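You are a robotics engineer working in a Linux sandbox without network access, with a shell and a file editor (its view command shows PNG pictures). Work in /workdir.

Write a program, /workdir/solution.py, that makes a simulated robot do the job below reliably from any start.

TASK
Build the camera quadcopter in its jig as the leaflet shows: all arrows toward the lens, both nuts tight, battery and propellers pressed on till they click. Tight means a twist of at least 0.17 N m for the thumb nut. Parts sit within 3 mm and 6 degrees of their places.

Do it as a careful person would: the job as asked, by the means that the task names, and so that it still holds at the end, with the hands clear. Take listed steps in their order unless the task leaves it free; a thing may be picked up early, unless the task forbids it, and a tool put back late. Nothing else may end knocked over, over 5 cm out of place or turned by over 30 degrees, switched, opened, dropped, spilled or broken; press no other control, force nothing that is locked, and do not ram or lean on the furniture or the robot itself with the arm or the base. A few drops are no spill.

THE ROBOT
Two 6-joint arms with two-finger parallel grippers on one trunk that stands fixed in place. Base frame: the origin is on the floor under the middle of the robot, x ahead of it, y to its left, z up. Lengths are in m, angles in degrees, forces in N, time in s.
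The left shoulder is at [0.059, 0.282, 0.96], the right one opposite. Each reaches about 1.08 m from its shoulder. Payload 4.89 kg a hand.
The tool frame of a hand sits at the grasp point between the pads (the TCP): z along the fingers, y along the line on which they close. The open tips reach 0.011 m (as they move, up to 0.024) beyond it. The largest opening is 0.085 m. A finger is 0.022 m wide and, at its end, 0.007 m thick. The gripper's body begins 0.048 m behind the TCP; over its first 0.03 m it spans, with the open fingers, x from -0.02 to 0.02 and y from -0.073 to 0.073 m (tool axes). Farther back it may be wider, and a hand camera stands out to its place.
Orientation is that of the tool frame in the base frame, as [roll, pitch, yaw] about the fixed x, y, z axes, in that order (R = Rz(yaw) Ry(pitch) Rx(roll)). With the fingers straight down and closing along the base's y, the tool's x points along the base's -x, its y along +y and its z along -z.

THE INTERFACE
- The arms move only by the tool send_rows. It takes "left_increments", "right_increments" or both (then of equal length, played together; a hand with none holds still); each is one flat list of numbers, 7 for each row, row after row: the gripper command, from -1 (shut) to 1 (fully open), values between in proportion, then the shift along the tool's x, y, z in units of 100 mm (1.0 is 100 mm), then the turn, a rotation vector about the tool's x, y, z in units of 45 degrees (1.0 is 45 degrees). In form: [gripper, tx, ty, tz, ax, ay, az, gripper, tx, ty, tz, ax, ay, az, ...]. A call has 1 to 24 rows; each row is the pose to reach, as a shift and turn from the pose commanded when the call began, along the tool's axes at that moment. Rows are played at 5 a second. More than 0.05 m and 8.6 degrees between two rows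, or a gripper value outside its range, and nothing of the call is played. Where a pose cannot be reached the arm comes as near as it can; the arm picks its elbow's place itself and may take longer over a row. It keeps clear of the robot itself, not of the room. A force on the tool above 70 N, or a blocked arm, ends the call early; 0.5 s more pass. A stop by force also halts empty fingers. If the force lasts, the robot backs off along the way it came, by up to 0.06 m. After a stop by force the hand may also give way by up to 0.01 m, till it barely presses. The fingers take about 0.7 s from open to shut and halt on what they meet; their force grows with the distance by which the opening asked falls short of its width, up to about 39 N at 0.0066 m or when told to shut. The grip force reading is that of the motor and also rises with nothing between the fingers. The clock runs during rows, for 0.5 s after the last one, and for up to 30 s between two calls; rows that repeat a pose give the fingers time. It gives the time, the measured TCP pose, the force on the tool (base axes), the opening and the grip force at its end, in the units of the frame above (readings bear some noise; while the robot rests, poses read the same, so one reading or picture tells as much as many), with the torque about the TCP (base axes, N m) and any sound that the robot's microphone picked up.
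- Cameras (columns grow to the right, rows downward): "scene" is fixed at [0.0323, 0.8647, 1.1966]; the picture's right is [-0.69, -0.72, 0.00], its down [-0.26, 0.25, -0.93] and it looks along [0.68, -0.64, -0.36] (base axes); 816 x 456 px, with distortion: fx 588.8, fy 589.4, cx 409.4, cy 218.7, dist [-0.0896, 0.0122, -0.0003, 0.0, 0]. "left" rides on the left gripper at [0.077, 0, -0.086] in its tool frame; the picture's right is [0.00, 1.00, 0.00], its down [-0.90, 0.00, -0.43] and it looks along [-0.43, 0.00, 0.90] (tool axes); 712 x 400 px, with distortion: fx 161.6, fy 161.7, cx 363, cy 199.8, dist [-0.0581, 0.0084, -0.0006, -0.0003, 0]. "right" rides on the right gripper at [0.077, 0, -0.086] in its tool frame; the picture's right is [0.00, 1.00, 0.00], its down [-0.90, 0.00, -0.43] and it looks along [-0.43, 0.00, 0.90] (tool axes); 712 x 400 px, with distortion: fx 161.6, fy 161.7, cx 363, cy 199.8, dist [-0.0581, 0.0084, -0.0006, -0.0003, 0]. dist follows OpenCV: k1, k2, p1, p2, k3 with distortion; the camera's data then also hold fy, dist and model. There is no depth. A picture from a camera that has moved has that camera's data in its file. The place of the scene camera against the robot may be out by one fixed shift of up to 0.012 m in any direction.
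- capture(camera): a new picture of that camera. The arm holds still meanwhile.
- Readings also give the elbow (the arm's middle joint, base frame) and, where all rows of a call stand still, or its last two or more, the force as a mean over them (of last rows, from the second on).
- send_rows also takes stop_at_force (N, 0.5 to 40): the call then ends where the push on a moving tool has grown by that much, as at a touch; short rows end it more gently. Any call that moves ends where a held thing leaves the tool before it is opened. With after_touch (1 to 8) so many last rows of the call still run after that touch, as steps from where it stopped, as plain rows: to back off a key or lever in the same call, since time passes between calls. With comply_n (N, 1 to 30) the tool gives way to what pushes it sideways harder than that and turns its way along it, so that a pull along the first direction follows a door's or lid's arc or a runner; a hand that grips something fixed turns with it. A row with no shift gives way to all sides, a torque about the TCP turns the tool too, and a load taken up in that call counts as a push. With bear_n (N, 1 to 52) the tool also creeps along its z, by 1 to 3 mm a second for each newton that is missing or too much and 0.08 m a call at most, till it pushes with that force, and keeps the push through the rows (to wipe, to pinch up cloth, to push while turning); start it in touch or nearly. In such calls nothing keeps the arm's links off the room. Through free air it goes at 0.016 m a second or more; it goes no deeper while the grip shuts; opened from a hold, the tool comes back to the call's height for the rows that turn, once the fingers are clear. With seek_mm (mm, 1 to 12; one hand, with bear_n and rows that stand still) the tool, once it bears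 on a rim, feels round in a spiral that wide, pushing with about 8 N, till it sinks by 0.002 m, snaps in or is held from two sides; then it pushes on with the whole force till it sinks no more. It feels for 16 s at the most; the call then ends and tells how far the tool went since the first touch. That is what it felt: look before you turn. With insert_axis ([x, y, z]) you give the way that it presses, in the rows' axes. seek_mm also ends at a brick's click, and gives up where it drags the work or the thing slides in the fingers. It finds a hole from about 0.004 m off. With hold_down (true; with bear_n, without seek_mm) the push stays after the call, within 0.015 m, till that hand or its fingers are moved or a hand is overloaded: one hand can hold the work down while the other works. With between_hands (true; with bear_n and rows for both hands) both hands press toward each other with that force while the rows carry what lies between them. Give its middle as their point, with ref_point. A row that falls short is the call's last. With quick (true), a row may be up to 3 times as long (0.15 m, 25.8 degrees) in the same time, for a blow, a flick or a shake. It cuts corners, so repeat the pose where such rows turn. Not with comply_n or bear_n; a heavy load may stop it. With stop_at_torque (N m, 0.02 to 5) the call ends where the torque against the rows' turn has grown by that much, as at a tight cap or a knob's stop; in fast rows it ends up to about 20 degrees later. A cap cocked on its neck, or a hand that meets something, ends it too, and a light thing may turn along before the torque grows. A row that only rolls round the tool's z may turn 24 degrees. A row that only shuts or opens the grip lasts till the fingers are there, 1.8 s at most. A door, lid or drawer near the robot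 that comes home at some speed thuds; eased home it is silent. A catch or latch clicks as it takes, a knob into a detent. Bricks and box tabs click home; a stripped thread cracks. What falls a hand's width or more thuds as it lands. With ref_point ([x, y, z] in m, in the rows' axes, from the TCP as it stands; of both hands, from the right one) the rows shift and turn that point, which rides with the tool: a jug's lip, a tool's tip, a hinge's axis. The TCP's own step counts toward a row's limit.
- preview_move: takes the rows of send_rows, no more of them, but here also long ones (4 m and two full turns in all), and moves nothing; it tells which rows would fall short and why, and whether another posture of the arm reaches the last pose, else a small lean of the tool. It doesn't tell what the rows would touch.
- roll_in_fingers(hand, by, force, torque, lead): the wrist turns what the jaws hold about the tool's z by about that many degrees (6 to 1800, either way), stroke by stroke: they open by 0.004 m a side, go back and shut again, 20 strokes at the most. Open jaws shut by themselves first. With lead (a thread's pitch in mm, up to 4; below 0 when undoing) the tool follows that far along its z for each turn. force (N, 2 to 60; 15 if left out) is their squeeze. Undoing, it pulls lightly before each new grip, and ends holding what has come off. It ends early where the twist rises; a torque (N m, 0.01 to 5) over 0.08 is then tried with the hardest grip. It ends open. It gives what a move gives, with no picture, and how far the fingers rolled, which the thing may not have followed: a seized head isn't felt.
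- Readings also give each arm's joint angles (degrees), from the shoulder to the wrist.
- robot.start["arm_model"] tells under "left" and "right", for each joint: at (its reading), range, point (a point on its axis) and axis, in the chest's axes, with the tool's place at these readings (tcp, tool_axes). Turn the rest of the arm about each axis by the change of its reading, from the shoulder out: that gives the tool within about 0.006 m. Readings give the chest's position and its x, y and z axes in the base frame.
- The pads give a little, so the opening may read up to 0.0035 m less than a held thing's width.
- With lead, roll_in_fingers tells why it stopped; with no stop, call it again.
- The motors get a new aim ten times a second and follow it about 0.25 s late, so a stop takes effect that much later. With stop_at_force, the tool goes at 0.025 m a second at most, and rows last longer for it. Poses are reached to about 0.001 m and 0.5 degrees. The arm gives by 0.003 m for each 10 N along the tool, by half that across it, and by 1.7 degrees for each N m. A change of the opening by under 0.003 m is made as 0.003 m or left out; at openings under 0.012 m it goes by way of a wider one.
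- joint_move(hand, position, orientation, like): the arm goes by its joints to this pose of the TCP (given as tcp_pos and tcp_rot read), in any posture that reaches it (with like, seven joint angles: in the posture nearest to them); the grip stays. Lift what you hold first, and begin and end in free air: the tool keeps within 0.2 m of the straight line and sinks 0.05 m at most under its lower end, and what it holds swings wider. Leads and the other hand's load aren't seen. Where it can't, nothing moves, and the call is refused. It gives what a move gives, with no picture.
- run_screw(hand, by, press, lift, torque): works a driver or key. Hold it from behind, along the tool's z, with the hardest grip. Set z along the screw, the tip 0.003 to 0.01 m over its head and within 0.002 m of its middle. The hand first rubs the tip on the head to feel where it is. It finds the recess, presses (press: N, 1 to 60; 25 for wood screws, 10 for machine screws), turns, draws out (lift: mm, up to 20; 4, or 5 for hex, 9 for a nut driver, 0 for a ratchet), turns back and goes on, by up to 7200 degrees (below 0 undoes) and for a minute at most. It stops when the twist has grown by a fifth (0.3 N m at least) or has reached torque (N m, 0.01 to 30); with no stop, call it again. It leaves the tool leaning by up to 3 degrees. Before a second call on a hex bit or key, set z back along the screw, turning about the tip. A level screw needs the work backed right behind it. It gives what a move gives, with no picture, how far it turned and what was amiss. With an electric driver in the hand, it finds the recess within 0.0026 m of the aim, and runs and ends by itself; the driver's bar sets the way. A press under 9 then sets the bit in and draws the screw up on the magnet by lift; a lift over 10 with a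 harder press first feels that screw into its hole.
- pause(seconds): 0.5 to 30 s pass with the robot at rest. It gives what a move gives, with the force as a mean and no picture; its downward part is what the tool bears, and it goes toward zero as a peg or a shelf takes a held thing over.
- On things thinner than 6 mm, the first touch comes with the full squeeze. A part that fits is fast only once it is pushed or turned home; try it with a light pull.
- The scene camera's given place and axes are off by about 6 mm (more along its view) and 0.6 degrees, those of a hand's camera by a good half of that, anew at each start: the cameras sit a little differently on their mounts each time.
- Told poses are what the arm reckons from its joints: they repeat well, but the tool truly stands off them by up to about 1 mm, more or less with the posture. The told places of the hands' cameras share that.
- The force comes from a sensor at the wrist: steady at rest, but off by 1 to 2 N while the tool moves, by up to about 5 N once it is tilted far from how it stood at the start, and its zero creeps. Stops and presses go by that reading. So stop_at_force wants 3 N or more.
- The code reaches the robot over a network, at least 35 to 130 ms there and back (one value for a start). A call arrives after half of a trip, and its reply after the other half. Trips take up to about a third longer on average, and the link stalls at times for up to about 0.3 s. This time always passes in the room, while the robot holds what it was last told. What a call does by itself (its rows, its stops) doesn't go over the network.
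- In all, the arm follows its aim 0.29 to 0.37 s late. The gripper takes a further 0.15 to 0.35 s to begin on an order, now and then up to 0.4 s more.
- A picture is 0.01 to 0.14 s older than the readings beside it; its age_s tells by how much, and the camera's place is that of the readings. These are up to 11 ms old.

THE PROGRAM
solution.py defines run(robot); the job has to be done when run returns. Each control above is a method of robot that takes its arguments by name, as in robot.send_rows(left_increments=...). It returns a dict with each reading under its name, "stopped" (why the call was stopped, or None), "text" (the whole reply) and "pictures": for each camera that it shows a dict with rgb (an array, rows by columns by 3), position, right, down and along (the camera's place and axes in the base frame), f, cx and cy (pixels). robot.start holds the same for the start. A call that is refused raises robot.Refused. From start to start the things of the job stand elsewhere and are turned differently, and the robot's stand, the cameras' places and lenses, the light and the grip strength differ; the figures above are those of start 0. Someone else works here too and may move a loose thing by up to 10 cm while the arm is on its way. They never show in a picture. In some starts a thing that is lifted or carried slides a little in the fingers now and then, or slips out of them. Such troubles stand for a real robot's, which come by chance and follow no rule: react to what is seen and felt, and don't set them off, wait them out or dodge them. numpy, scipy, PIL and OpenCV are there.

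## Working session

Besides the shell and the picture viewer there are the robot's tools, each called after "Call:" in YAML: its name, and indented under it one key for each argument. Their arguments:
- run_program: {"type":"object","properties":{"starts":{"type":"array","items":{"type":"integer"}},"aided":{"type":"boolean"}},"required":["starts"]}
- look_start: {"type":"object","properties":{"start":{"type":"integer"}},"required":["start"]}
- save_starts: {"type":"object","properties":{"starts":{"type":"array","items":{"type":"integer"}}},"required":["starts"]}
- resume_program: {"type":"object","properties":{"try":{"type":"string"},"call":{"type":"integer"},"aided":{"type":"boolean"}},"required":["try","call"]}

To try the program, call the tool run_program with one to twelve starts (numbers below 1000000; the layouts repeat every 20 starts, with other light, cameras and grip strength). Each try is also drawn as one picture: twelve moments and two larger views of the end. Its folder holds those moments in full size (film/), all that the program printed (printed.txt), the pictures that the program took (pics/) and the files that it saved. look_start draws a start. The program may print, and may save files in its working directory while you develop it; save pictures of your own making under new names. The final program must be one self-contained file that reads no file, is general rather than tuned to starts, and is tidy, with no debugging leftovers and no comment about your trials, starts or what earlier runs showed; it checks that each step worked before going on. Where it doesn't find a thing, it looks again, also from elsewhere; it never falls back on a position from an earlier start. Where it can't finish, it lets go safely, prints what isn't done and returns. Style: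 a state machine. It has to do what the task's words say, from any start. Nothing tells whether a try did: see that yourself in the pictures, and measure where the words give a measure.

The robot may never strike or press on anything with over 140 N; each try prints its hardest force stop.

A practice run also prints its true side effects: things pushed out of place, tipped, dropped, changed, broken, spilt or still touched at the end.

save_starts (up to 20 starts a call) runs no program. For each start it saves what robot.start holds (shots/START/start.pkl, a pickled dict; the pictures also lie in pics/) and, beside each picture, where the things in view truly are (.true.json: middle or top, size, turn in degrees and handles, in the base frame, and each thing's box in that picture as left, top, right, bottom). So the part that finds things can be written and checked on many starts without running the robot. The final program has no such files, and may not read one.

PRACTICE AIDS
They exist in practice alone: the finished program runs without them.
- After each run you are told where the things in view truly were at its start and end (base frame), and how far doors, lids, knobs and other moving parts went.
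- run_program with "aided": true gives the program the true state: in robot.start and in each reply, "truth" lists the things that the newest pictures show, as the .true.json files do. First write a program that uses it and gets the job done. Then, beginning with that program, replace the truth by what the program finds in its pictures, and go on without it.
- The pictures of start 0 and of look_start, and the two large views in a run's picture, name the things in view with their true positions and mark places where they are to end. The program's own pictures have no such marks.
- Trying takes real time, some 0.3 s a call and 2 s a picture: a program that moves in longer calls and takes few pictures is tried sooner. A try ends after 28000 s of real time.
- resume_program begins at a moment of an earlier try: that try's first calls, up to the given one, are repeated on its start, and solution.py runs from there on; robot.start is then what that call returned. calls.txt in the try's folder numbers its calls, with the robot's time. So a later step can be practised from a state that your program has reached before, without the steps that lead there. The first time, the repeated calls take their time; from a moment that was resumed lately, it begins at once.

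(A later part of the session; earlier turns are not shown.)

Call:
run_program:
  starts: [205,206,207,208,209,210,211,212]

```text
start 205: the program ran to its end; ended at 1425 s after 711 calls; force stops 0; side effects: none; picture: runs/044_start205/film.png
truly, at the start (base frame, m): motor arm middle [0.66, 0.301, 0.762], turned 5.0 degrees; motor arm middle [0.62, 0.401, 0.762], turned -169.0 degrees; motor arm middle [0.708, 0.224, 0.762], turned -3.0 degrees; motor arm middle [0.639, 0.569, 0.762], turned -41.0 degrees; clamp plate middle [0.861, -0.064, 0.765], turned -43.0 degrees; speed controller middle [0.642, 0.014, 0.744], turned 31.0 degrees; flight controller middle [0.788, -0.251, 0.744], turned -140.0 degrees; flight camera middle [0.708, -0.065, 0.751], turned -51.0 degrees; spacer sleeve middle [0.769, -0.31, 0.753], turned -49.0 degrees; spacer sleeve middle [0.704, -0.021, 0.753], turned 162.0 degrees; top deck middle [0.827, -0.171, 0.758], turned -92.0 degrees; green propeller middle [0.943, 0.443, 0.746], turned 8.0 degrees; orange propeller middle [0.769, 0.542, 0.746], turned 35.0 degrees; green propeller middle [0.793, 0.324, 0.754], turned -161.0 degrees; orange propeller middle [0.713, 0.41, 0.746], turned 88.0 degrees; thumb nut middle [0.668, -0.4, 0.747], turned 49.0 degrees
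truly, at the end (base frame, m): motor arm middle [0.829, 0.052, 0.78], turned -44.0 degrees; motor arm middle [0.731, 0.052, 0.78], turned -136.0 degrees; motor arm middle [0.731, 0.149, 0.78], turned 135.0 degrees; motor arm middle [0.829, 0.149, 0.78], turned 45.0 degrees; clamp plate middle [0.768, 0.1, 0.78], turned -90.0 degrees; speed controller middle [0.78, 0.1, 0.776], turned -90.0 degrees; flight controller middle [0.78, 0.1, 0.785], turned -90.0 degrees; flight camera middle [0.709, 0.1, 0.783], turned -90.0 degrees; top deck middle [0.771, 0.101, 0.803], turned -90.0 degrees; green propeller middle [0.858, 0.024, 0.794], turned -42.0 degrees; orange propeller middle [0.701, 0.024, 0.794], turned 42.0 degrees; green propeller middle [0.702, 0.178, 0.794], turned 137.0 degrees; orange propeller middle [0.857, 0.178, 0.794], turned 43.0 degrees; thumb nut middle [0.736, 0.1, 0.808], turned -26.0 degrees; thumb nut middle [0.824, 0.1, 0.807], turned 112.0 degrees; yellow battery middle [0.78, 0.101, 0.811], turned 90.0 degrees
The quadcopter is built.
real 1810 cpu 61 seated 18

start 206: the program ran to its end; ended at 1068 s after 684 calls; force stops 0; side effects: none; picture: runs/044_start206/film.png
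truly, at the start (base frame, m): motor arm middle [0.857, 0.037, 0.762], turned 82.0 degrees; motor arm middle [0.67, 0.248, 0.762], turned -13.0 degrees; motor arm middle [0.648, 0.114, 0.762], turned -169.0 degrees; motor arm middle [0.799, 0.451, 0.762], turned 163.0 degrees; clamp plate middle [0.759, -0.344, 0.752], turned -90.0 degrees; speed controller middle [0.653, -0.471, 0.744], turned 136.0 degrees; flight controller middle [0.54, -0.147, 0.744], turned -64.0 degrees; flight camera middle [0.607, -0.032, 0.751], turned 41.0 degrees; spacer sleeve middle [0.504, -0.36, 0.753], turned -78.0 degrees; spacer sleeve middle [0.763, -0.177, 0.757], turned -117.0 degrees; top deck middle [0.76, -0.259, 0.758], turned -84.0 degrees; green propeller middle [0.684, 0.407, 0.746], turned -97.0 degrees; orange propeller middle [0.57, 0.44, 0.746], turned -13.0 degrees; green propeller middle [0.905, 0.287, 0.746], turned -144.0 degrees; orange propeller middle [0.716, 0.186, 0.748], turned 167.0 degrees; thumb nut middle [0.67, -0.495, 0.751], turned 13.0 degrees
truly, at the end (base frame, m): motor arm middle [0.779, -0.05, 0.78], turned -44.0 degrees; motor arm middle [0.681, -0.051, 0.78], turned -133.0 degrees; motor arm middle [0.58, 0.081, 0.762], turned 89.0 degrees; motor arm middle [0.715, 0.043, 0.779], turned -77.0 degrees; clamp plate middle [0.759, -0.344, 0.752], turned -90.0 degrees; speed controller middle [0.653, -0.471, 0.744], turned 136.0 degrees; flight controller middle [0.54, -0.147, 0.744], turned -64.0 degrees; flight camera middle [0.607, -0.032, 0.751], turned 41.0 degrees; spacer sleeve middle [0.504, -0.36, 0.753], turned -78.0 degrees; spacer sleeve middle [0.763, -0.177, 0.757], turned -117.0 degrees; top deck middle [0.76, -0.259, 0.758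], turned -84.0 degrees; green propeller middle [0.684, 0.407, 0.746], turned -97.0 degrees; orange propeller middle [0.57, 0.44, 0.746], turned -13.0 degrees; green propeller middle [0.905, 0.287, 0.746], turned -144.0 degrees; orange propeller middle [0.716, 0.186, 0.748], turned 167.0 degrees; thumb nut middle [0.67, -0.495, 0.751], turned 13.0 degrees
Setback in aim: the motor arm slipped out of the fingers
Setback in aim: the motor arm slipped out of the fingers
Setback in aim: the left hand did not get where it was sent (held back)
Setback in insert: the right hand did not get where it was sent (held back)
Setback in set_down: row 1 steps farther than a row can; nothing moved
Setback in set_down: row 1 steps farther than a row can; nothing moved
Setback in insert: the right hand did not get where it was sent (held back)
Setback in insert: the motor arm does not go onto its seat
Setback in insert: the right hand did not get where it was sent (held back)
Setback in insert: the right hand did not get where it was sent (held back)
Setback in insert: the right hand did not get where it was sent (held back)
Setback in insert: the right hand did not get where it was sent (held back)
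Not fitted: motor arm, motor arm, clamp plate, speed controller, flight camera, flight controller, spacer sleeve, spacer sleeve, top deck, thumb nut, thumb nut, battery, orange propeller, green propeller, orange propeller, green propeller
real 1210 cpu 176 seated 2

start 207: the program ran to its end; ended at 1865 s after 1028 calls; force stops 0; side effects: none; picture: runs/044_start207/film.png
truly, at the start (base frame, m): motor arm middle [0.708, 0.069, 0.762], turned -81.0 degrees; motor arm middle [0.739, 0.236, 0.762], turned 4.0 degrees; motor arm middle [0.744, 0.345, 0.762], turned -12.0 degrees; motor arm middle [0.7, 0.457, 0.762], turned -170.0 degrees; clamp plate middle [0.853, -0.405, 0.758], turned -125.0 degrees; speed controller middle [0.794, -0.396, 0.744], turned 90.0 degrees; flight controller middle [0.984, -0.36, 0.744], turned -72.0 degrees; flight camera middle [0.695, -0.141, 0.751], turned 8.0 degrees; spacer sleeve middle [0.644, -0.263, 0.761], turned 86.0 degrees; spacer sleeve middle [0.804, -0.068, 0.759], turned -117.0 degrees; top deck middle [0.851, -0.25, 0.758], turned -103.0 degrees; green propeller middle [1.002, 0.378, 0.746], turned 48.0 degrees; orange propeller middle [0.774, 0.162, 0.746], turned 4.0 degrees; green propeller middle [0.843, 0.165, 0.747], turned -92.0 degrees; orange propeller middle [0.956, 0.12, 0.746], turned 69.0 degrees; thumb nut middle [0.665, -0.029, 0.747], turned -15.0 degrees
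truly, at the end (base frame, m): motor arm middle [0.879, -0.049, 0.78], turned -44.0 degrees; motor arm middle [0.879, 0.049, 0.78], turned 46.0 degrees; motor arm middle [0.781, 0.049, 0.78], turned 136.0 degrees; motor arm middle [0.782, -0.049, 0.78], turned -135.0 degrees; clamp plate middle [0.819, 0.0, 0.78], turned -90.0 degrees; speed controller middle [0.83, 0.001, 0.776], turned -90.0 degrees; flight controller middle [0.831, 0.001, 0.785], turned -90.0 degrees; flight camera middle [0.76, 0.001, 0.783], turned -90.0 degrees; spacer sleeve middle [0.874, 0.0, 0.785], turned 104.0 degrees; spacer sleeve middle [0.786, 0.0, 0.785], turned -134.0 degrees; top deck middle [0.822, 0.0, 0.803], turned -90.0 degrees; green propeller middle [0.908, -0.077, 0.794], turned -43.0 degrees; orange propeller middle [0.753, -0.078, 0.794], turned 42.0 degrees; green propeller middle [0.752, 0.077, 0.794], turned -42.0 degrees; orange propeller middle [0.907, 0.078, 0.794], turned -136.0 degrees; thumb nut middle [0.874, 0.0, 0.808], turned -92.0 degrees
Setback in aim: the speed controller slipped out of the fingers
Setback in aim: the spacer sleeve slipped out of the fingers
Setback in aim: the battery slipped out of the fingers
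Setback in aim: the orange propeller slipped out of the fingers
Setback in set_down: row 1 steps farther than a row can; nothing moved
The quadcopter is built.
real 2140 cpu 152 seated 18

start 208: the program ran to its end; ended at 1521 s after 748 calls; force stops 0; side effects: none; picture: runs/044_start208/film.png
truly, at the start (base frame, m): motor arm middle [0.648, 0.296, 0.762], turned -76.0 degrees; motor arm middle [0.545, 0.284, 0.762], turned 4.0 degrees; motor arm middle [0.583, 0.426, 0.762], turned 88.0 degrees; motor arm middle [0.507, 0.128, 0.762], turned 112.0 degrees; clamp plate middle [0.479, -0.088, 0.752], turned -176.0 degrees; speed controller middle [0.811, 0.09, 0.744], turned 64.0 degrees; flight controller middle [0.814, -0.282, 0.744], turned 107.0 degrees; flight camera middle [0.865, -0.066, 0.751], turned 166.0 degrees; spacer sleeve middle [0.474, 0.043, 0.753], turned 117.0 degrees; spacer sleeve middle [0.648, -0.22, 0.753], turned 57.0 degrees; top deck middle [0.714, -0.149, 0.758], turned -92.0 degrees; green propeller middle [0.82, 0.464, 0.754], turned -20.0 degrees; orange propeller middle [0.822, 0.23, 0.746], turned 172.0 degrees; green propeller middle [0.817, 0.303, 0.753], turned 173.0 degrees; orange propeller middle [0.81, 0.562, 0.746], turned 45.0 degrees; thumb nut middle [0.647, -0.286, 0.747], turned -100.0 degrees
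truly, at the end (base frame, m): motor arm middle [0.728, 0.149, 0.78], turned 45.0 degrees; motor arm middle [0.63, 0.052, 0.78], turned -136.0 degrees; motor arm middle [0.728, 0.051, 0.78], turned -45.0 degrees; motor arm middle [0.63, 0.149, 0.78], turned 135.0 degrees; clamp plate middle [0.668, 0.101, 0.78], turned -90.0 degrees; speed controller middle [0.679, 0.101, 0.776], turned -90.0 degrees; flight controller middle [0.679, 0.101, 0.785], turned -90.0 degrees; flight camera middle [0.609, 0.101, 0.783], turned -91.0 degrees; top deck middle [0.67, 0.1, 0.803], turned -90.0 degrees; green propeller middle [0.757, 0.022, 0.794], turned -43.0 degrees; orange propeller middle [0.601, 0.023, 0.794], turned -139.0 degrees; green propeller middle [0.602, 0.178, 0.794], turned 137.0 degrees; orange propeller middle [0.757, 0.178, 0.794], turned 43.0 degrees; thumb nut middle [0.636, 0.1, 0.808], turned -146.0 degrees; thumb nut middle [0.724, 0.1, 0.807], turned 27.0 degrees; yellow battery middle [0.68, 0.1, 0.811], turned 89.0 degrees
Setback in aim: the flight camera slipped out of the fingers
Setback in aim: the battery slipped out of the fingers
Setback in aim: the orange propeller slipped out of the fingers
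The quadcopter is built.
real 1898 cpu 107 seated 18

start 209: the program ran to its end; ended at 1692 s after 958 calls; force stops 0; side effects: none; picture: runs/044_start209/film.png
truly, at the start (base frame, m): motor arm middle [0.466, 0.006, 0.762], turned 95.0 degrees; motor arm middle [0.567, 0.218, 0.762], turned -175.0 degrees; motor arm middle [0.685, 0.39, 0.762], turned 21.0 degrees; motor arm middle [0.553, 0.319, 0.762], turned -4.0 degrees; clamp plate middle [0.711, -0.429, 0.752], turned -30.0 degrees; speed controller middle [0.855, -0.323, 0.744], turned -84.0 degrees; flight controller middle [0.498, -0.206, 0.744], turned -85.0 degrees; flight camera middle [0.612, 0.14, 0.751], turned -155.0 degrees; spacer sleeve middle [0.69, -0.212, 0.757], turned 31.0 degrees; spacer sleeve middle [0.768, -0.133, 0.753], turned -94.0 degrees; top deck middle [0.676, -0.312, 0.758], turned -90.0 degrees; green propeller middle [0.816, 0.271, 0.746], turned 69.0 degrees; orange propeller middle [0.592, 0.026, 0.752], turned 31.0 degrees; green propeller middle [0.743, 0.03, 0.748], turned -121.0 degrees; orange propeller middle [0.467, 0.27, 0.746], turned 179.0 degrees; thumb nut middle [0.552, -0.292, 0.751], turned -27.0 degrees
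truly, at the end (base frame, m): motor arm middle [0.581, -0.001, 0.78], turned 135.0 degrees; motor arm middle [0.58, -0.098, 0.78], turned -136.0 degrees; motor arm middle [0.678, 0.0, 0.78], turned 45.0 degrees; motor arm middle [0.679, -0.098, 0.78], turned -45.0 degrees; clamp plate middle [0.617, -0.05, 0.78], turned -90.0 degrees; speed controller middle [0.629, -0.05, 0.776], turned -90.0 degrees; flight controller middle [0.629, -0.05, 0.785], turned -90.0 degrees; flight camera middle [0.559, -0.05, 0.783], turned -90.0 degrees; spacer sleeve middle [0.586, -0.049, 0.785], turned 29.0 degrees; spacer sleeve middle [0.673, -0.049, 0.784], turned -93.0 degrees; top deck middle [0.621, -0.049, 0.803], turned -90.0 degrees; green propeller middle [0.708, -0.127, 0.794], turned -42.0 degrees; orange propeller middle [0.707, 0.029, 0.794], turned -137.0 degrees; green propeller middle [0.553, 0.028, 0.794], turned 136.0 degrees; orange propeller middle [0.551, -0.127, 0.794], turned -137.0 degrees; thumb nut middle [0.586, -0.05, 0.808], turned -82.0 degrees
Setback in aim: the motor arm slipped out of the fingers
Setback in aim: the flight controller slipped out of the fingers
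Setback in take: the thumb nut slipped out of the fingers
Setback in aim: the green propeller slipped out of the fingers
Setback in aim: the orange propeller slipped out of the fingers
Setback in aim: the green propeller slipped out of the fingers
The quadcopter is built.
real 2108 cpu 107 seated 18

start 210: the program ran to its end; ended at 2059 s after 1074 calls; force stops 0; side effects: none; picture: runs/044_start210/film.png
truly, at the start (base frame, m): motor arm middle [0.521, 0.035, 0.762], turned 12.0 degrees; motor arm middle [0.547, 0.287, 0.762], turned 28.0 degrees; motor arm middle [0.529, 0.412, 0.762], turned 7.0 degrees; motor arm middle [0.65, 0.486, 0.762], turned 75.0 degrees; clamp plate middle [0.737, -0.273, 0.752], turned 18.0 degrees; speed controller middle [0.567, -0.366, 0.744], turned -32.0 degrees; flight controller middle [0.889, -0.179, 0.744], turned -69.0 degrees; flight camera middle [0.547, 0.195, 0.751], turned -169.0 degrees; spacer sleeve middle [0.561, -0.35, 0.762], turned 22.0 degrees; spacer sleeve middle [0.626, -0.053, 0.753], turned -84.0 degrees; top deck middle [0.726, -0.162, 0.758], turned -90.0 degrees; green propeller middle [0.764, 0.534, 0.746], turned 107.0 degrees; orange propeller middle [0.689, 0.209, 0.748], turned -164.0 degrees; green propeller middle [0.797, 0.349, 0.749], turned 10.0 degrees; orange propeller middle [0.727, -0.024, 0.749], turned 107.0 degrees; thumb nut middle [0.502, -0.047, 0.747], turned 142.0 degrees
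truly, at the end (base frame, m): motor arm middle [0.728, 0.051, 0.78], turned -45.0 degrees; motor arm middle [0.631, 0.15, 0.78], turned 135.0 degrees; motor arm middle [0.63, 0.052, 0.78], turned -137.0 degrees; motor arm middle [0.728, 0.149, 0.78], turned 45.0 degrees; clamp plate middle [0.667, 0.101, 0.78], turned -90.0 degrees; speed controller middle [0.68, 0.101, 0.776], turned -90.0 degrees; flight controller middle [0.68, 0.101, 0.785], turned -90.0 degrees; flight camera middle [0.609, 0.101, 0.783], turned -90.0 degrees; spacer sleeve middle [0.635, 0.1, 0.785], turned 65.0 degrees; top deck middle [0.67, 0.101, 0.803], turned -90.0 degrees; orange propeller middle [0.757, 0.178, 0.794], turned -139.0 degrees; green propeller middle [0.602, 0.178, 0.794], turned -44.0 degrees; orange propeller middle [0.6, 0.024, 0.794], turned 42.0 degrees; thumb nut middle [0.636, 0.1, 0.808], turned 129.0 degrees; yellow battery middle [0.679, 0.101, 0.811], turned 90.0 degrees
Setback in aim: the motor arm slipped out of the fingers
Setback in aim: the motor arm slipped out of the fingers
Setback in aim: the motor arm slipped out of the fingers
Setback in aim: the clamp plate slipped out of the fingers
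Setback in aim: the thumb nut slipped out of the fingers
Setback in aim: the green propeller slipped out of the fingers
The quadcopter is built.
real 2315 cpu 187 seated 18

start 211: the program ran to its end; ended at 2905 s after 1437 calls; force stops 0; side effects: none; picture: runs/044_start211/film.png
truly, at the start (base frame, m): motor arm middle [0.675, 0.07, 0.762], turned -106.0 degrees; motor arm middle [0.686, 0.175, 0.762], turned -1.0 degrees; motor arm middle [0.664, 0.389, 0.762], turned -154.0 degrees; motor arm middle [0.952, 0.424, 0.762], turned -115.0 degrees; clamp plate middle [0.836, -0.498, 0.752], turned -98.0 degrees; speed controller middle [0.614, -0.418, 0.744], turned -82.0 degrees; flight controller middle [0.803, -0.372, 0.744], turned -2.0 degrees; flight camera middle [0.93, -0.372, 0.751], turned 62.0 degrees; spacer sleeve middle [0.718, -0.502, 0.753], turned -55.0 degrees; spacer sleeve middle [0.765, -0.158, 0.75], turned -47.0 degrees; top deck middle [0.819, -0.299, 0.758], turned -90.0 degrees; green propeller middle [0.81, 0.243, 0.754], turned -49.0 degrees; orange propeller middle [0.663, 0.289, 0.746], turned -32.0 degrees; green propeller middle [0.921, -0.052, 0.746], turned 91.0 degrees; orange propeller middle [0.8, 0.06, 0.748], turned 129.0 degrees; thumb nut middle [0.616, -0.349, 0.755], turned 118.0 degrees
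truly, at the end (base frame, m): motor arm middle [0.83, -0.099, 0.78], turned -44.0 degrees; motor arm middle [0.731, -0.1, 0.78], turned -135.0 degrees; motor arm middle [0.829, -0.002, 0.78], turned 44.0 degrees; motor arm middle [0.731, -0.001, 0.78], turned 134.0 degrees; clamp plate middle [0.768, -0.05, 0.78], turned -90.0 degrees; speed controller middle [0.78, -0.05, 0.776], turned -90.0 degrees; flight controller middle [0.78, -0.05, 0.785], turned -90.0 degrees; flight camera middle [0.709, -0.05, 0.783], turned -90.0 degrees; spacer sleeve middle [0.736, -0.05, 0.785], turned 4.0 degrees; top deck middle [0.772, -0.05, 0.803], turned -90.0 degrees; green propeller middle [0.811, 0.243, 0.754], turned -49.0 degrees; orange propeller middle [0.663, 0.289, 0.746], turned -32.0 degrees; green propeller middle [0.921, -0.052, 0.746], turned 91.0 degrees; orange propeller middle [0.61, -0.07, 0.746], turned -93.0 degrees; thumb nut middle [0.736, -0.05, 0.807], turned 145.0 degrees; thumb nut middle [0.824, -0.051, 0.808], turned 39.0 degrees
Setback in aim: the motor arm slipped out of the fingers
Setback in aim: the motor arm slipped out of the fingers
Setback in aim: the clamp plate slipped out of the fingers
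Setback in aim: the flight controller slipped out of the fingers
Setback in take: the fingers did not close on the orange propeller as they should
Setback in aim: the spacer sleeve slipped out of the fingers
Setback in aim: the thumb nut slipped out of the fingers
Setback in aim: the battery slipped out of the fingers
Setback in set_down: the battery does not get down to the table here
Setback in set_down: the battery does not get down to the table here
Setback in verify: the battery has not gone home on its seat
Setback in verify: the battery has not gone home on its seat
Setback in verify: the battery has not gone home on its seat
Setback in verify: the battery has not gone home on its seat
Setback in verify: the battery has not gone home on its seat
Setback in insert: the battery does not go onto its seat
Setback in set_down: the battery does not get down to the table here
Not fitted: battery, orange propeller, green propeller, orange propeller, green propeller
real 3660 cpu 742 seated 13

start 212: the program ran to its end; ended at 1546 s after 775 calls; force stops 0; side effects: none; picture: runs/044_start212/film.png
truly, at the start (base frame, m): motor arm middle [0.627, 0.157, 0.762], turned -30.0 degrees; motor arm middle [0.582, 0.255, 0.762], turned -23.0 degrees; motor arm middle [0.935, 0.33, 0.762], turned 68.0 degrees; motor arm middle [0.616, 0.341, 0.762], turned 163.0 degrees; clamp plate middle [0.713, -0.161, 0.762], turned -93.0 degrees; speed controller middle [0.634, -0.469, 0.744], turned 174.0 degrees; flight controller middle [0.554, -0.473, 0.744], turned -58.0 degrees; flight camera middle [0.745, -0.362, 0.751], turned 36.0 degrees; spacer sleeve middle [0.558, -0.14, 0.753], turned -24.0 degrees; spacer sleeve middle [0.817,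 -0.42, 0.753], turned 49.0 degrees; top deck middle [0.777, -0.255, 0.758], turned -95.0 degrees; green propeller middle [0.738, 0.399, 0.747], turned 65.0 degrees; orange propeller middle [0.767, 0.131, 0.746], turned 12.0 degrees; green propeller middle [0.566, 0.464, 0.746], turned -107.0 degrees; orange propeller middle [0.788, 0.245, 0.754], turned -140.0 degrees; thumb nut middle [0.866, -0.325, 0.747], turned 180.0 degrees
truly, at the end (base frame, m): motor arm middle [0.779, -0.049, 0.78], turned -44.0 degrees; motor arm middle [0.779, 0.048, 0.78], turned 44.0 degrees; motor arm middle [0.681, 0.049, 0.78], turned 134.0 degrees; motor arm middle [0.681, -0.05, 0.78], turned -134.0 degrees; clamp plate middle [0.718, 0.0, 0.78], turned -90.0 degrees; speed controller middle [0.731, 0.001, 0.776], turned -90.0 degrees; flight controller middle [0.731, 0.001, 0.785], turned -90.0 degrees; flight camera middle [0.66, 0.001, 0.783], turned -90.0 degrees; spacer sleeve middle [0.686, 0.0, 0.785], turned -150.0 degrees; top deck middle [0.721, 0.0, 0.803], turned -90.0 degrees; green propeller middle [0.738, 0.399, 0.747], turned 65.0 degrees; orange propeller middle [0.767, 0.131, 0.746], turned 12.0 degrees; green propeller middle [0.566, 0.464, 0.746], turned -107.0 degrees; orange propeller middle [0.788, 0.245, 0.754], turned -140.0 degrees; thumb nut middle [0.774, 0.0, 0.808], turned 120.0 degrees; thumb nut middle [0.686, 0.0, 0.807], turned -10.0 degrees
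Setback in aim: the motor arm slipped out of the fingers
Setback in aim: the spacer sleeve slipped out of the fingers
Setback in aim: the thumb nut slipped out of the fingers
Setback in aim: the battery slipped out of the fingers
Setback in take: there is no clear way for the left hand
Setback in take: there is no clear way for the left hand
Setback in take: there is no clear way for the left hand
Setback in take: there is no clear way for the left hand
Setback in take: there is no clear way for the left hand
Setback in take: there is no clear way for the left hand
Setback in take: there is no clear way for the left hand
Setback in take: there is no clear way for the left hand
Setback in take: there is no clear way for the left hand
Not fitted: battery, orange propeller, green propeller, orange propeller, green propeller
real 1893 cpu 125 seated 13
```

```bash
cd /workdir && grep -n "STRESS\|SETBACK\|^choose\|examined" runs/044_start206/log.txt | cut -c1-170 | head -90
```

```text
19:examined thumb nut [ 669.02 -495.64  750.19] 44.52 0.63 5
22:choose motor arm fit left 2.7 0 [0.8  0.45 0.76] [ 0.67 -0.06  0.78] tilts [0. 0. 0. 0.]
29:choose motor arm fit left 0.7 0 [0.8  0.45 0.76] [ 0.67 -0.06  0.78] tilts [0. 0. 0. 0.]
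35:STRESS drop motor arm [-52.47 -13.29 110.  ]
36:SETBACK the motor arm slipped out of the fingers
48:examined motor arm [795.66  45.74 774.75] 56.74 0.34 5
51:choose motor arm relay left 8.19 0 [0.8  0.05 0.77] [0.56 0.19 0.76] tilts [57.  0. 57.  0.]
56:choose motor arm relay left 6.17 0 [0.8  0.05 0.77] [0.56 0.19 0.76] tilts [57.  0. 57.  0.]
69:examined motor arm [560.98 226.46 761.05] 0.0 0.64 5
72:choose motor arm fit left 2.71 0 [0.67 0.25 0.76] [ 0.67 -0.06  0.78] tilts [0. 0. 0. 0.]
79:choose motor arm fit left 0.71 0 [0.67 0.25 0.76] [ 0.67 -0.06  0.78] tilts [0. 0. 0. 0.]
97:choose motor arm fit right 2.61 0 [0.56 0.23 0.76] [ 0.79 -0.06  0.78] tilts [0. 0. 0. 0.]
102:choose motor arm fit right 0.61 0 [0.56 0.23 0.76] [ 0.79 -0.06  0.78] tilts [0. 0. 0. 0.]
108:STRESS drop motor arm [  4.22 -32.96  65.  ]
109:SETBACK the motor arm slipped out of the fingers
249:examined motor arm [1249.26 -234.77  754.08] 47.97 0.32 2
252:choose motor arm fit left 2.75 0 [0.86 0.04 0.76] [ 0.79 -0.06  0.78] tilts [0. 0. 0. 0.]
259:choose motor arm fit left 0.78 0 [0.86 0.04 0.76] [ 0.79 -0.06  0.78] tilts [0. 0. 0. 0.]
279:choose motor arm fit left 6.15 0 [0.65 0.11 0.76] [0.81 0.08 0.8 ] tilts [0. 0. 0. 0.]
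284:choose motor arm fit left 4.15 0 [0.65 0.11 0.76] [0.81 0.08 0.8 ] tilts [0. 0. 0. 0.]
292:SETBACK the left hand did not get where it was sent (held back)
301:choose motor arm fit right 2.57 0 [0.58 0.18 0.76] [0.79 0.06 0.78] tilts [0. 0. 0. 0.]
308:choose motor arm fit right 0.57 0 [0.58 0.17 0.76] [0.79 0.06 0.78] tilts [0. 0. 0. 0.]
319:SETBACK the right hand did not get where it was sent (held back)
348:SETBACK row 1 steps farther than a row can; nothing moved
377:SETBACK row 1 steps farther than a row can; nothing moved
387:examined motor arm [580.08  84.72 761.05] 0.0 0.65 5
390:choose motor arm fit right 2.58 0 [0.58 0.08 0.76] [0.79 0.06 0.78] tilts [0. 0. 0. 0.]
399:choose motor arm fit right 0.58 0 [0.58 0.08 0.76] [0.79 0.06 0.78] tilts [0. 0. 0. 0.]
422:SETBACK the right hand did not get where it was sent (held back)
431:choose motor arm fit right 2.58 0 [0.58 0.08 0.76] [0.79 0.06 0.78] tilts [0. 0. 0. 0.]
436:choose motor arm fit right 0.58 0 [0.58 0.08 0.76] [0.79 0.06 0.78] tilts [0. 0. 0. 0.]
459:SETBACK the motor arm does not go onto its seat
468:choose motor arm fit right 2.58 0 [0.58 0.08 0.76] [0.79 0.06 0.78] tilts [0. 0. 0. 0.]
473:choose motor arm fit right 0.58 0 [0.58 0.08 0.76] [0.79 0.06 0.78] tilts [0. 0. 0. 0.]
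484:SETBACK the right hand did not get where it was sent (held back)
493:choose motor arm fit right 2.58 0 [0.58 0.08 0.76] [0.79 0.06 0.78] tilts [0. 0. 0. 0.]
498:choose motor arm fit right 0.58 0 [0.58 0.08 0.76] [0.79 0.06 0.78] tilts [0. 0. 0. 0.]
509:SETBACK the right hand did not get where it was sent (held back)
518:choose motor arm fit right 2.58 0 [0.58 0.08 0.76] [0.79 0.06 0.78] tilts [0. 0. 0. 0.]
523:choose motor arm fit right 0.58 0 [0.58 0.08 0.76] [0.79 0.06 0.78] tilts [0. 0. 0. 0.]
534:SETBACK the right hand did not get where it was sent (held back)
543:choose motor arm fit right 2.58 0 [0.58 0.08 0.76] [0.79 0.06 0.78] tilts [0. 0. 0. 0.]
548:choose motor arm fit right 0.58 0 [0.58 0.08 0.76] [0.79 0.06 0.78] tilts [0. 0. 0. 0.]
559:SETBACK the right hand did not get where it was sent (held back)
```

View /workdir/runs/044_start206/film.png

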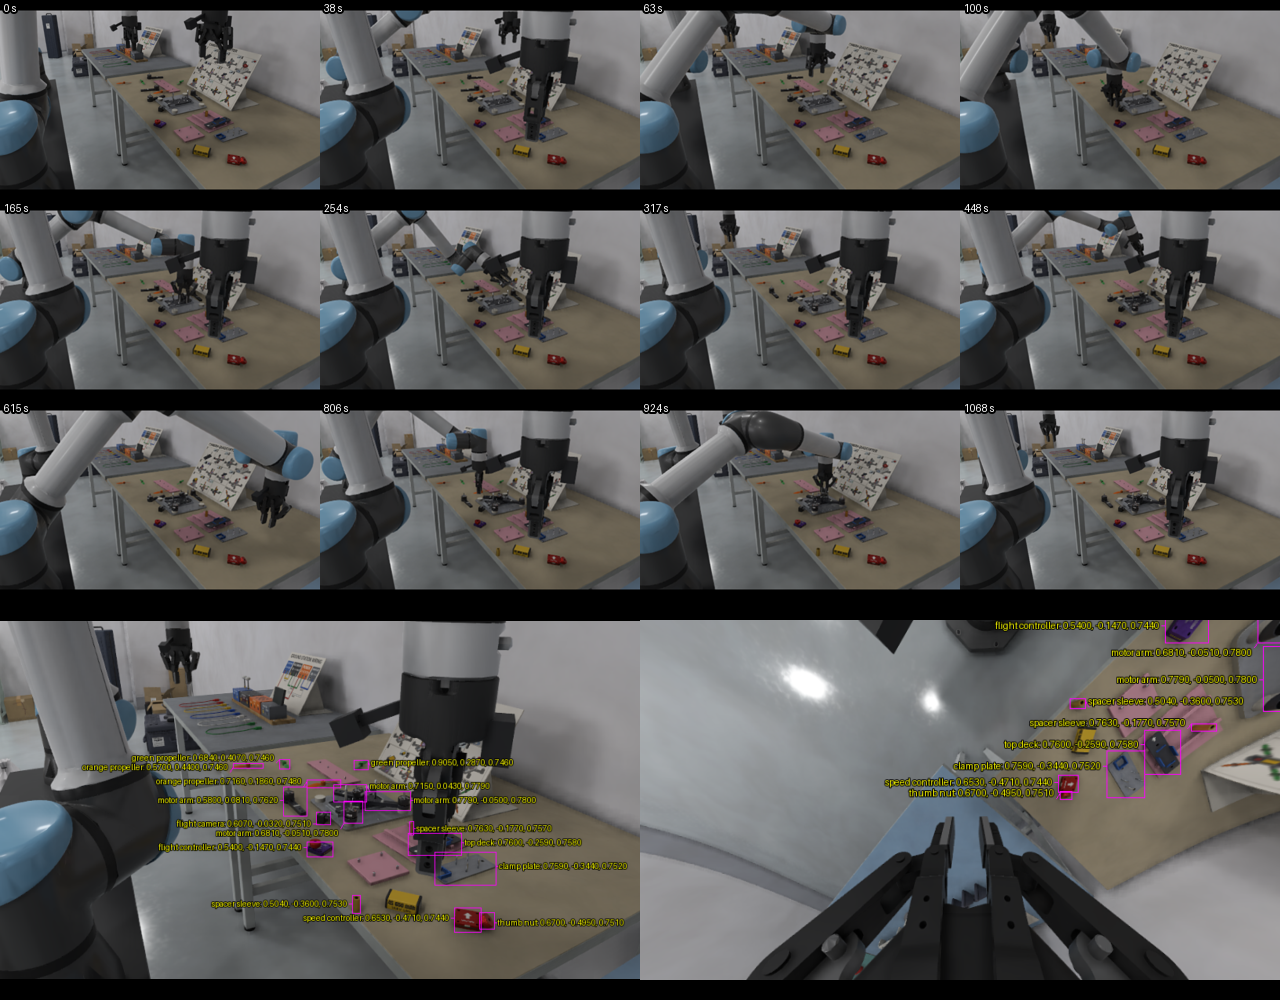

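```bash
cd /workdir && sed -n 105,135p runs/044_start206/log.txt | cut -c1-200; echo ...; sed -n 240,252p runs/044_start206/log.txt | cut -c1-200; echo ...; sed -n 316,350p runs/044_start206/log.txt | cut -c1-220
```

```text
shut 16.0 15.8 [0.3 0.  2.9] 41.8
hold [-0.01  0.15 -0.   -0.   -0.   -0.33] sight [ 0.35  0.21 -0.39 -0.   -1.49 -0.36] 0.55
== aim t=333 call=203 cpu=79
STRESS drop motor arm [  4.22 -32.96  65.  ]
SETBACK the motor arm slipped out of the fingers
== recover t=345 call=207 cpu=80
   > 208 pause {'seconds': 1} 
== choose t=361 call=219 cpu=86
CHECKPOINT 219 seated 1
== search t=361 call=219 cpu=86
lag [-0.44  0.    2.32] [-0.26  0.44 -0.01] [-0.2  0.3 -0.2]
lag [-0.04  0.7   2.12] [-0.2   0.22 -0.01] [ 0.   0.5 -0.1]
remeasure motor arm 3 [0.69] [-2.13  1.55 -0.    0.    0.   -0.57] 0.0
grounded -0.0
remeasure motor arm 5 [0.61] [-1.24  0.67  0.    0.   -0.   -0.21] 0.0
grounded -0.0
remeasure clamp plate 3 [0.64] [-0.32  0.43 -0.   -0.   -0.    0.19] 0.0
grounded 0.0
remeasure top deck 3 [0.68] [-0.53  0.18  0.71 -0.17 -0.   -0.03] 0.09
grounded 0.76
remeasure battery 3 [0.61] [-0.25 -0.1   0.   -0.    0.   -0.14] 0.0
grounded 0.0
remeasure speed controller 3 [0.73, 0.57, 0.6, 0.57] [-0.4   0.09  0.    0.   -0.    0.11] 0.0
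grounded -0.0
remeasure flight controller 4 [0.61, 0.51, 0.52, 0.55] [-0.33 -0.09  0.    0.    0.   -0.  ] 0.0
grounded -0.0
remeasure green propeller 5 [0.72] [-0.2   0.21  0.   -0.    0.    0.21] 0.0
grounded 0.0
remeasure green propeller 2 [0.78] [-0.31 -0.16  0.   -0.    0.    0.08] 0.0
grounded -0.0
remeasure orange propeller 5 [0.8] [-0.38  0.59 -0.05 -0.04 -0.18  0.25] 6.86
...
grounded -0.0
remeasure flight camera 5 [0.58, 0.41, 0.47, 0.37] [-0.21 -0.2   0.    0.    0.   -1.62] 0.0
grounded 0.0
rummage motor arm [(2.43, 0.42, 680, 44), (2.31, 0.39, 670, 37), (1.34, 0.37, 617, 39), (0.35, 0.38, 433, 41)]
found [('mot', 0.49), ('mot', 0.59), ('cla', 0.68), ('top', 0.62), ('bat', 0.59), ('spe', 0.63), ('fli', 0.62), ('gre', 0.66), ('gre', 0.77), ('ora', 0.78), ('ora', 0.71), ('thu', 0.61), ('thu', 0.67)
== choose t=653 call=430 cpu=149
CHECKPOINT 430 seated 1
== examine t=653 call=430 cpu=149
rummage motor arm [(2.27, 0.32, 529, 48), (-1.08, 0.32, 328, 57)]
examined motor arm [1249.26 -234.77  754.08] 47.97 0.32 2
== choose t=670 call=435 cpu=153
CHECKPOINT 435 seated 1
choose motor arm fit left 2.75 0 [0.86 0.04 0.76] [ 0.79 -0.06  0.78] tilts [0. 0. 0. 0.]
...
== insert t=773 call=494 cpu=160
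lag [-0.16 -0.12 -6.9 ] [-0.71  0.57  0.21] [-1.  -1.5 11.8]
lag [-0.16 -0.12 -6.9 ] [-0.71  0.57  0.21] [-1.  -1.5 11.8]
SETBACK the right hand did not get where it was sent (held back)
== recover t=776 call=496 cpu=160
   > 497 pause {'seconds': 1} 
== set_down t=777 call=497 cpu=160
slide [ -3.96  -0.07 -11.12   0.    20.55  -0.06] px 4.98 [0.13 0.1  0.11 0.08 0.07 0.06 0.23 0.18 0.17]
Traceback (most recent call last):
  File "solution.py", line 2275, in run
    state = state()
  File "solution.py", line 2437, in set_down
    hand.feel(shifted(goal, -4 * MM * Z), -Z, 2 * MM, 3.5)
    ~~~~~~~~~^^^^^^^^^^^^^^^^^^^^^^^^^^^^^^^^^^^^^^^^^^^^^
  File "solution.py", line 1358, in feel
    return bool(self.play(poses, stop_at_force=force))
                ~~~~~~~~~^^^^^^^^^^^^^^^^^^^^^^^^^^^^
  File "solution.py", line 1310, in play
    stopped = self.send(steps, **options) or ("bear_n" not in options and self.catch_up(goal))
              ~~~~~~~~~^^^^^^^^^^^^^^^^^^
  File "solution.py", line 1300, in send
    return self.read(self.robot.send_rows(**{self.side + "_increments": np.concatenate(rows).tolist()}, **options))["stopped"]
                     ~~~~~~~~~~~~~~~~~~~~^^^^^^^^^^^^^^^^^^^^^^^^^^^^^^^^^^^^^^^^^^^^^^^^^^^^^^^^^^^^^^^^^^^^^^^^^
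  File "solution.py", line 2682, in call
    out = getattr(s.r, name)(**kw)
Refused: row 1 steps farther than a row can; nothing moved

SETBACK row 1 steps farther than a row can; nothing moved
== recover t=780 call=500 cpu=160
   > 501 pause {'seconds': 1} 
```

```bash
cd /workdir && cat dev/src/e_tumble.py
```

```text
from e_search import *  # DEV


# ---------------------------------------------------------------- finding a part that may lie any way up

QUARTER_TURNS = Rotation.create_group("O").as_matrix()


class Surprise:
    """How much better each colour explains the pixels of a view than the known things do."""

    def __init__(self, view, colours, known, box):
        pixels = view.project(np.array(list(itertools.product(*np.linspace(*box, 5).T))))
        self.view, self.low = view, np.clip(pixels.min(0), 0, view.size - 2).astype(int)
        high = np.clip(pixels.max(0), self.low + 2, view.size).astype(int)
        grid = np.stack(np.meshgrid(*map(np.arange, self.low, high)), -1)
        self.rays, self.shape, tints = view.rays(grid), grid.shape[:2], view.tint_at(grid)
        self.depth = (view.eye[2] - box[0][2]) / np.maximum(-self.rays[:, 2], 1e-3)
        expected = np.full(len(self.rays), "table", "U6")
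        for model, pose in view.screens + [(thing.model, thing.pose) for thing in known]:
            rows, self.depth[rows], expected[rows] = self.cover(model, pose)
        near = {colour: ndimage.maximum_filter((expected == colour).reshape(self.shape), 7 if colour == "hand" else 3)
                for colour in set(expected)}
        self.depth[near.pop("hand", np.zeros(self.shape, bool)).ravel()] = 0
        explained = np.max([CHANCES[colour][tints] * patch for colour, patch in near.items()] + [0 * tints], axis=0)
        self.gains = {colour: (CHANCES[colour][tints] - explained).ravel().astype(np.float32) for colour in colours}

    def cover(self, model, pose):
        """The pixels at which a model would stand in front of all that is known, with its depth and colour there."""
        to_centre = apply(pose, model.centre) - self.view.eye
        rows = np.flatnonzero(to_centre @ to_centre - (self.rays @ to_centre) ** 2 < model.radius ** 2)
        depth, which, face = model.cast(apply(inverse(pose), self.view.eye), self.rays[rows] @ pose[:3, :3])
        front = depth < self.depth[rows]
        return rows[front], depth[front], model.colours(which, face)[front]

    def credit(self, model, pose):
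        """The area that a model at a pose explains better than it was, less that which it explains worse."""
        rows, depth, colours = self.cover(model, pose)
        areas = (depth * (self.rays[rows] @ self.view.pose[:3, 2]) ** 1.5) ** 2 / self.view.focal.prod()
        return sum(areas[colours == colour] @ gains[rows[colours == colour]] for colour, gains in self.gains.items())

    def seen(self, points):
        """Those of the points that no known thing hides, and their pixels."""
        pixels = np.rint(self.view.project(points) - self.low).astype(int)
        rows = np.flatnonzero(((pixels >= 0) & (pixels < self.shape[::-1])).all(1))
        cells = pixels[rows, 1] * self.shape[1] + pixels[rows, 0]
        clear = np.linalg.norm(points[rows] - self.view.eye, axis=1) < self.depth[cells] + MM
        return rows[clear], cells[clear]


class Rummage:
    """A search through all poses of one kind within a box over the table."""

    STEP = 2.5 * MM

    def __init__(self, kind, views, known, centre, half, rim):
        self.kind, self.views, self.known, self.table = kind, views, known, centre[2]
        self.chance, patches = np.random.default_rng(0), kind.model.patches
        self.points = np.vstack(list(patches.values())) - kind.model.centre
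        self.layers = np.repeat(np.arange(len(patches)), [len(points) for points in patches.values()])
        floor, heights = plan_grid(centre, half, self.STEP).transpose(1, 0, 2), np.arange(-1, 48) * self.STEP
        self.low, spots = floor[0, 0] + heights[0] * Z, floor.reshape(-1, 3)
        box = floor[0, 0], floor[-1, -1] + heights[-1] * Z
        self.surprises = {view: Surprise(view, patches, known, box) for view in views}
        total = np.zeros((len(patches), len(spots), len(heights)), np.float32)
        weights = np.full(total.shape[1:], 0.3, np.float32)
        for view, surprise in self.surprises.items():
            slant = np.linalg.norm((spots - view.eye)[:, :2], axis=1) / (view.eye[2] - self.table)
            near = np.flatnonzero(slant < 1.4)
            weight = (1 + slant[near] ** 2) ** -2
            weights[near] += 0.4 * weight[:, None]
            for k, height in enumerate(heights):
                rows, cells = surprise.seen(spots[near] + height * Z)
                total[:, near[rows], k] += weight[rows] * [gains[cells] for gains in surprise.gains.values()]
                weights[near[rows], k] += 0.6 * weight[rows]
        total /= weights
        self.volume = total.reshape(len(patches), *floor.shape[:2], len(heights))
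        self.volume[:, inset(rim, floor) < 0] = -1
        self.volume[:, [0, -1]] = self.volume[:, :, [0, -1]] = self.volume[..., [0, -1]] = -0.5

    def match(self, volume, rotations, centres):
        matches = np.empty(len(centres))
        for rows in (slice(start, start + 1000) for start in range(0, len(centres), 1000)):
            places = self.points @ rotations[rows].transpose(0, 2, 1) + (centres[rows] - self.low)[:, None]
            cells = np.moveaxis((places / self.STEP + 0.5).astype(np.int32), -1, 0)
            matches[rows] = volume.ravel()[np.ravel_multi_index((self.layers, *cells), volume.shape, mode="clip")].mean(1)
        return matches

    def climb(self, volume, rotations, centres, strides, keep=None, freedom=1):
        """Let poses wander uphill by random strides. Gives the best of them, in order."""
        matches = self.match(volume, rotations, centres)
        levers = np.sqrt(np.sum(self.points ** 2) / len(self.points) - np.mean(self.points ** 2, axis=0))
        for stride in strides:
            steps = self.chance.normal(size=(2, len(centres), 3)) * stride * self.chance.uniform(0.1, 1, (2, len(centres), 1))
            tried = rotations @ Rotation.from_rotvec(freedom * steps[0] / levers).as_matrix(), centres + steps[1]
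            better = (tried_matches := self.match(volume, *tried)) > matches
            rotations[better], centres[better], matches[better] = tried[0][better], tried[1][better], tried_matches[better]
        best = np.argsort(-matches)[:keep]
        return rotations[best], centres[best]

    def distinct(self, rotations, centres, count):
        """The first few poses that differ from one another."""
        ahead = rotations[:, :, 0] * bool(self.kind.period)
        ahead = ahead if self.kind.period == 360 else (ahead[:, :, None] * ahead[:, None]).reshape(-1, 9)
        traits, chosen = np.c_[centres / 0.012, rotations[:, :, 2] / 0.6, ahead / 0.6], []
        for i, trait in enumerate(traits):
            if len(chosen) < count and np.all(np.linalg.norm(traits[chosen] - trait, axis=1) > 1):
                chosen.append(i)
        return rotations[chosen], centres[chosen]

    def swarm(self, count, freedom):
        """The best of many poses that are thrown at the clues and may turn about the axes that freedom picks."""
        clues = np.argpartition(-self.volume.ravel(), 3000)[:3000]
        odds = self.volume.ravel()[clues].astype(float).clip(0.01) ** 3
        layers, *cells = np.unravel_index(self.chance.choice(clues, count, p=odds / odds.sum()), self.volume.shape)
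        anchors = (self.chance.random((count, len(self.layers))) * (layers[:, None] == self.layers)).argmax(1)
        rotations = Rotation.from_rotvec(self.chance.normal(0, 9, (count, 3)) * freedom).as_matrix()
        centres = self.low + np.transpose(cells) * self.STEP - np.einsum("nij,nj->ni", rotations, self.points[anchors])
        size, blurred = 0.3 * self.kind.model.radius, ndimage.gaussian_filter(self.volume, (0, 1.2, 1.2, 1.2))
        for rounds, stride, keep in ((8, size, count // 4), (20, size / 2, count // 12), (50, 2 * MM, None)):
            rotations, centres = self.climb(blurred, rotations, centres, [stride] * rounds, keep, freedom)
        return self.distinct(rotations, centres, 8)

    def poses(self):
        """The poses that fit the colours best: upright ones, and free ones that are tried on all their sides."""
        rotations, centres = self.swarm(12000, 1)
        axis = np.eye(3)[np.abs(rotations[0, 2]).argmax()]
        level = align(rotations[0] @ axis * np.sign(rotations[0, 2] @ axis), Z) @ rotations[0] @ QUARTER_TURNS
        groups = [self.swarm(3000, Z), self.climb(self.volume, level, np.tile(centres[0], (len(level), 1)), []),
                  self.climb(self.volume, (rotations[:, None] @ QUARTER_TURNS).reshape(-1, 3, 3),
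                             np.repeat(centres, len(level), 0), np.geomspace(3 * MM, MM, 120))]
        return [frame(rotation, centre - rotation @ self.kind.model.centre)
                for group in groups for rotation, centre in zip(*self.distinct(*group, 14))]

    def weigh(self, thing, views):
        """The colours and the edges that a thing accounts for, and how far it is from resting on anything."""
        outlines = [Outline(view, thing.model, thing.pose, screens_near(thing, self.known)).measure(1.5) for view in views]
        return (np.mean([self.surprises[view].credit(thing.model, thing.pose) for view in views]),
                (support(outlines) - 0.3) * sum(outline.trust.sum() for outline in outlines) / len(views),
                abs(hover(thing, self.known, self.table)))

    def best(self, hints):
        """The likeliest thing, at one of the hinted poses or any other, if there is a likely one."""
        things, weights = [], []
        for pose in [*hints, *self.poses()]:
            views = best_views(self.views, apply(pose, self.kind.model.centre), 5)
            thing = views and refine(Thing(self.kind.model, pose, self.kind), views, self.known, self.table, (6, 4, 3, 2, 1.5))
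            weight = thing and thing.quality > DOUBTFUL and self.weigh(thing, views)
            if weight and overlap(grounded(thing, self.known, self.table), self.known) < 0.15:
                things.append(thing)
                weights.append(weight)
        self.tried = []  # DEV
        if not things:
            return None
        colours, edges, gaps = np.transpose(weights)
        merits = (2 * colours / max(colours.max(), 0.15 * self.kind.model.radius ** 2) + 0.7 * edges / max(edges.max(), 1) - 0.07 * np.minimum(gaps / MM, 5)
                  + [0.08 * (tilt(thing.pose) < 30) for thing in things])
        self.tried = sorted(zip(merits, weights, things), key=lambda t: -t[0])  # DEV
        note("rummage", self.kind.name, [(round(float(m), 2), round(t.quality, 2), round(c[0] * 1e6), round(tilt(t.pose))) for m, c, t in self.tried[:4]])  # DEV
        best = merits.argmax()
        return things[best] if colours[best] > 0 or things[best].quality > PLAUSIBLE else None
```

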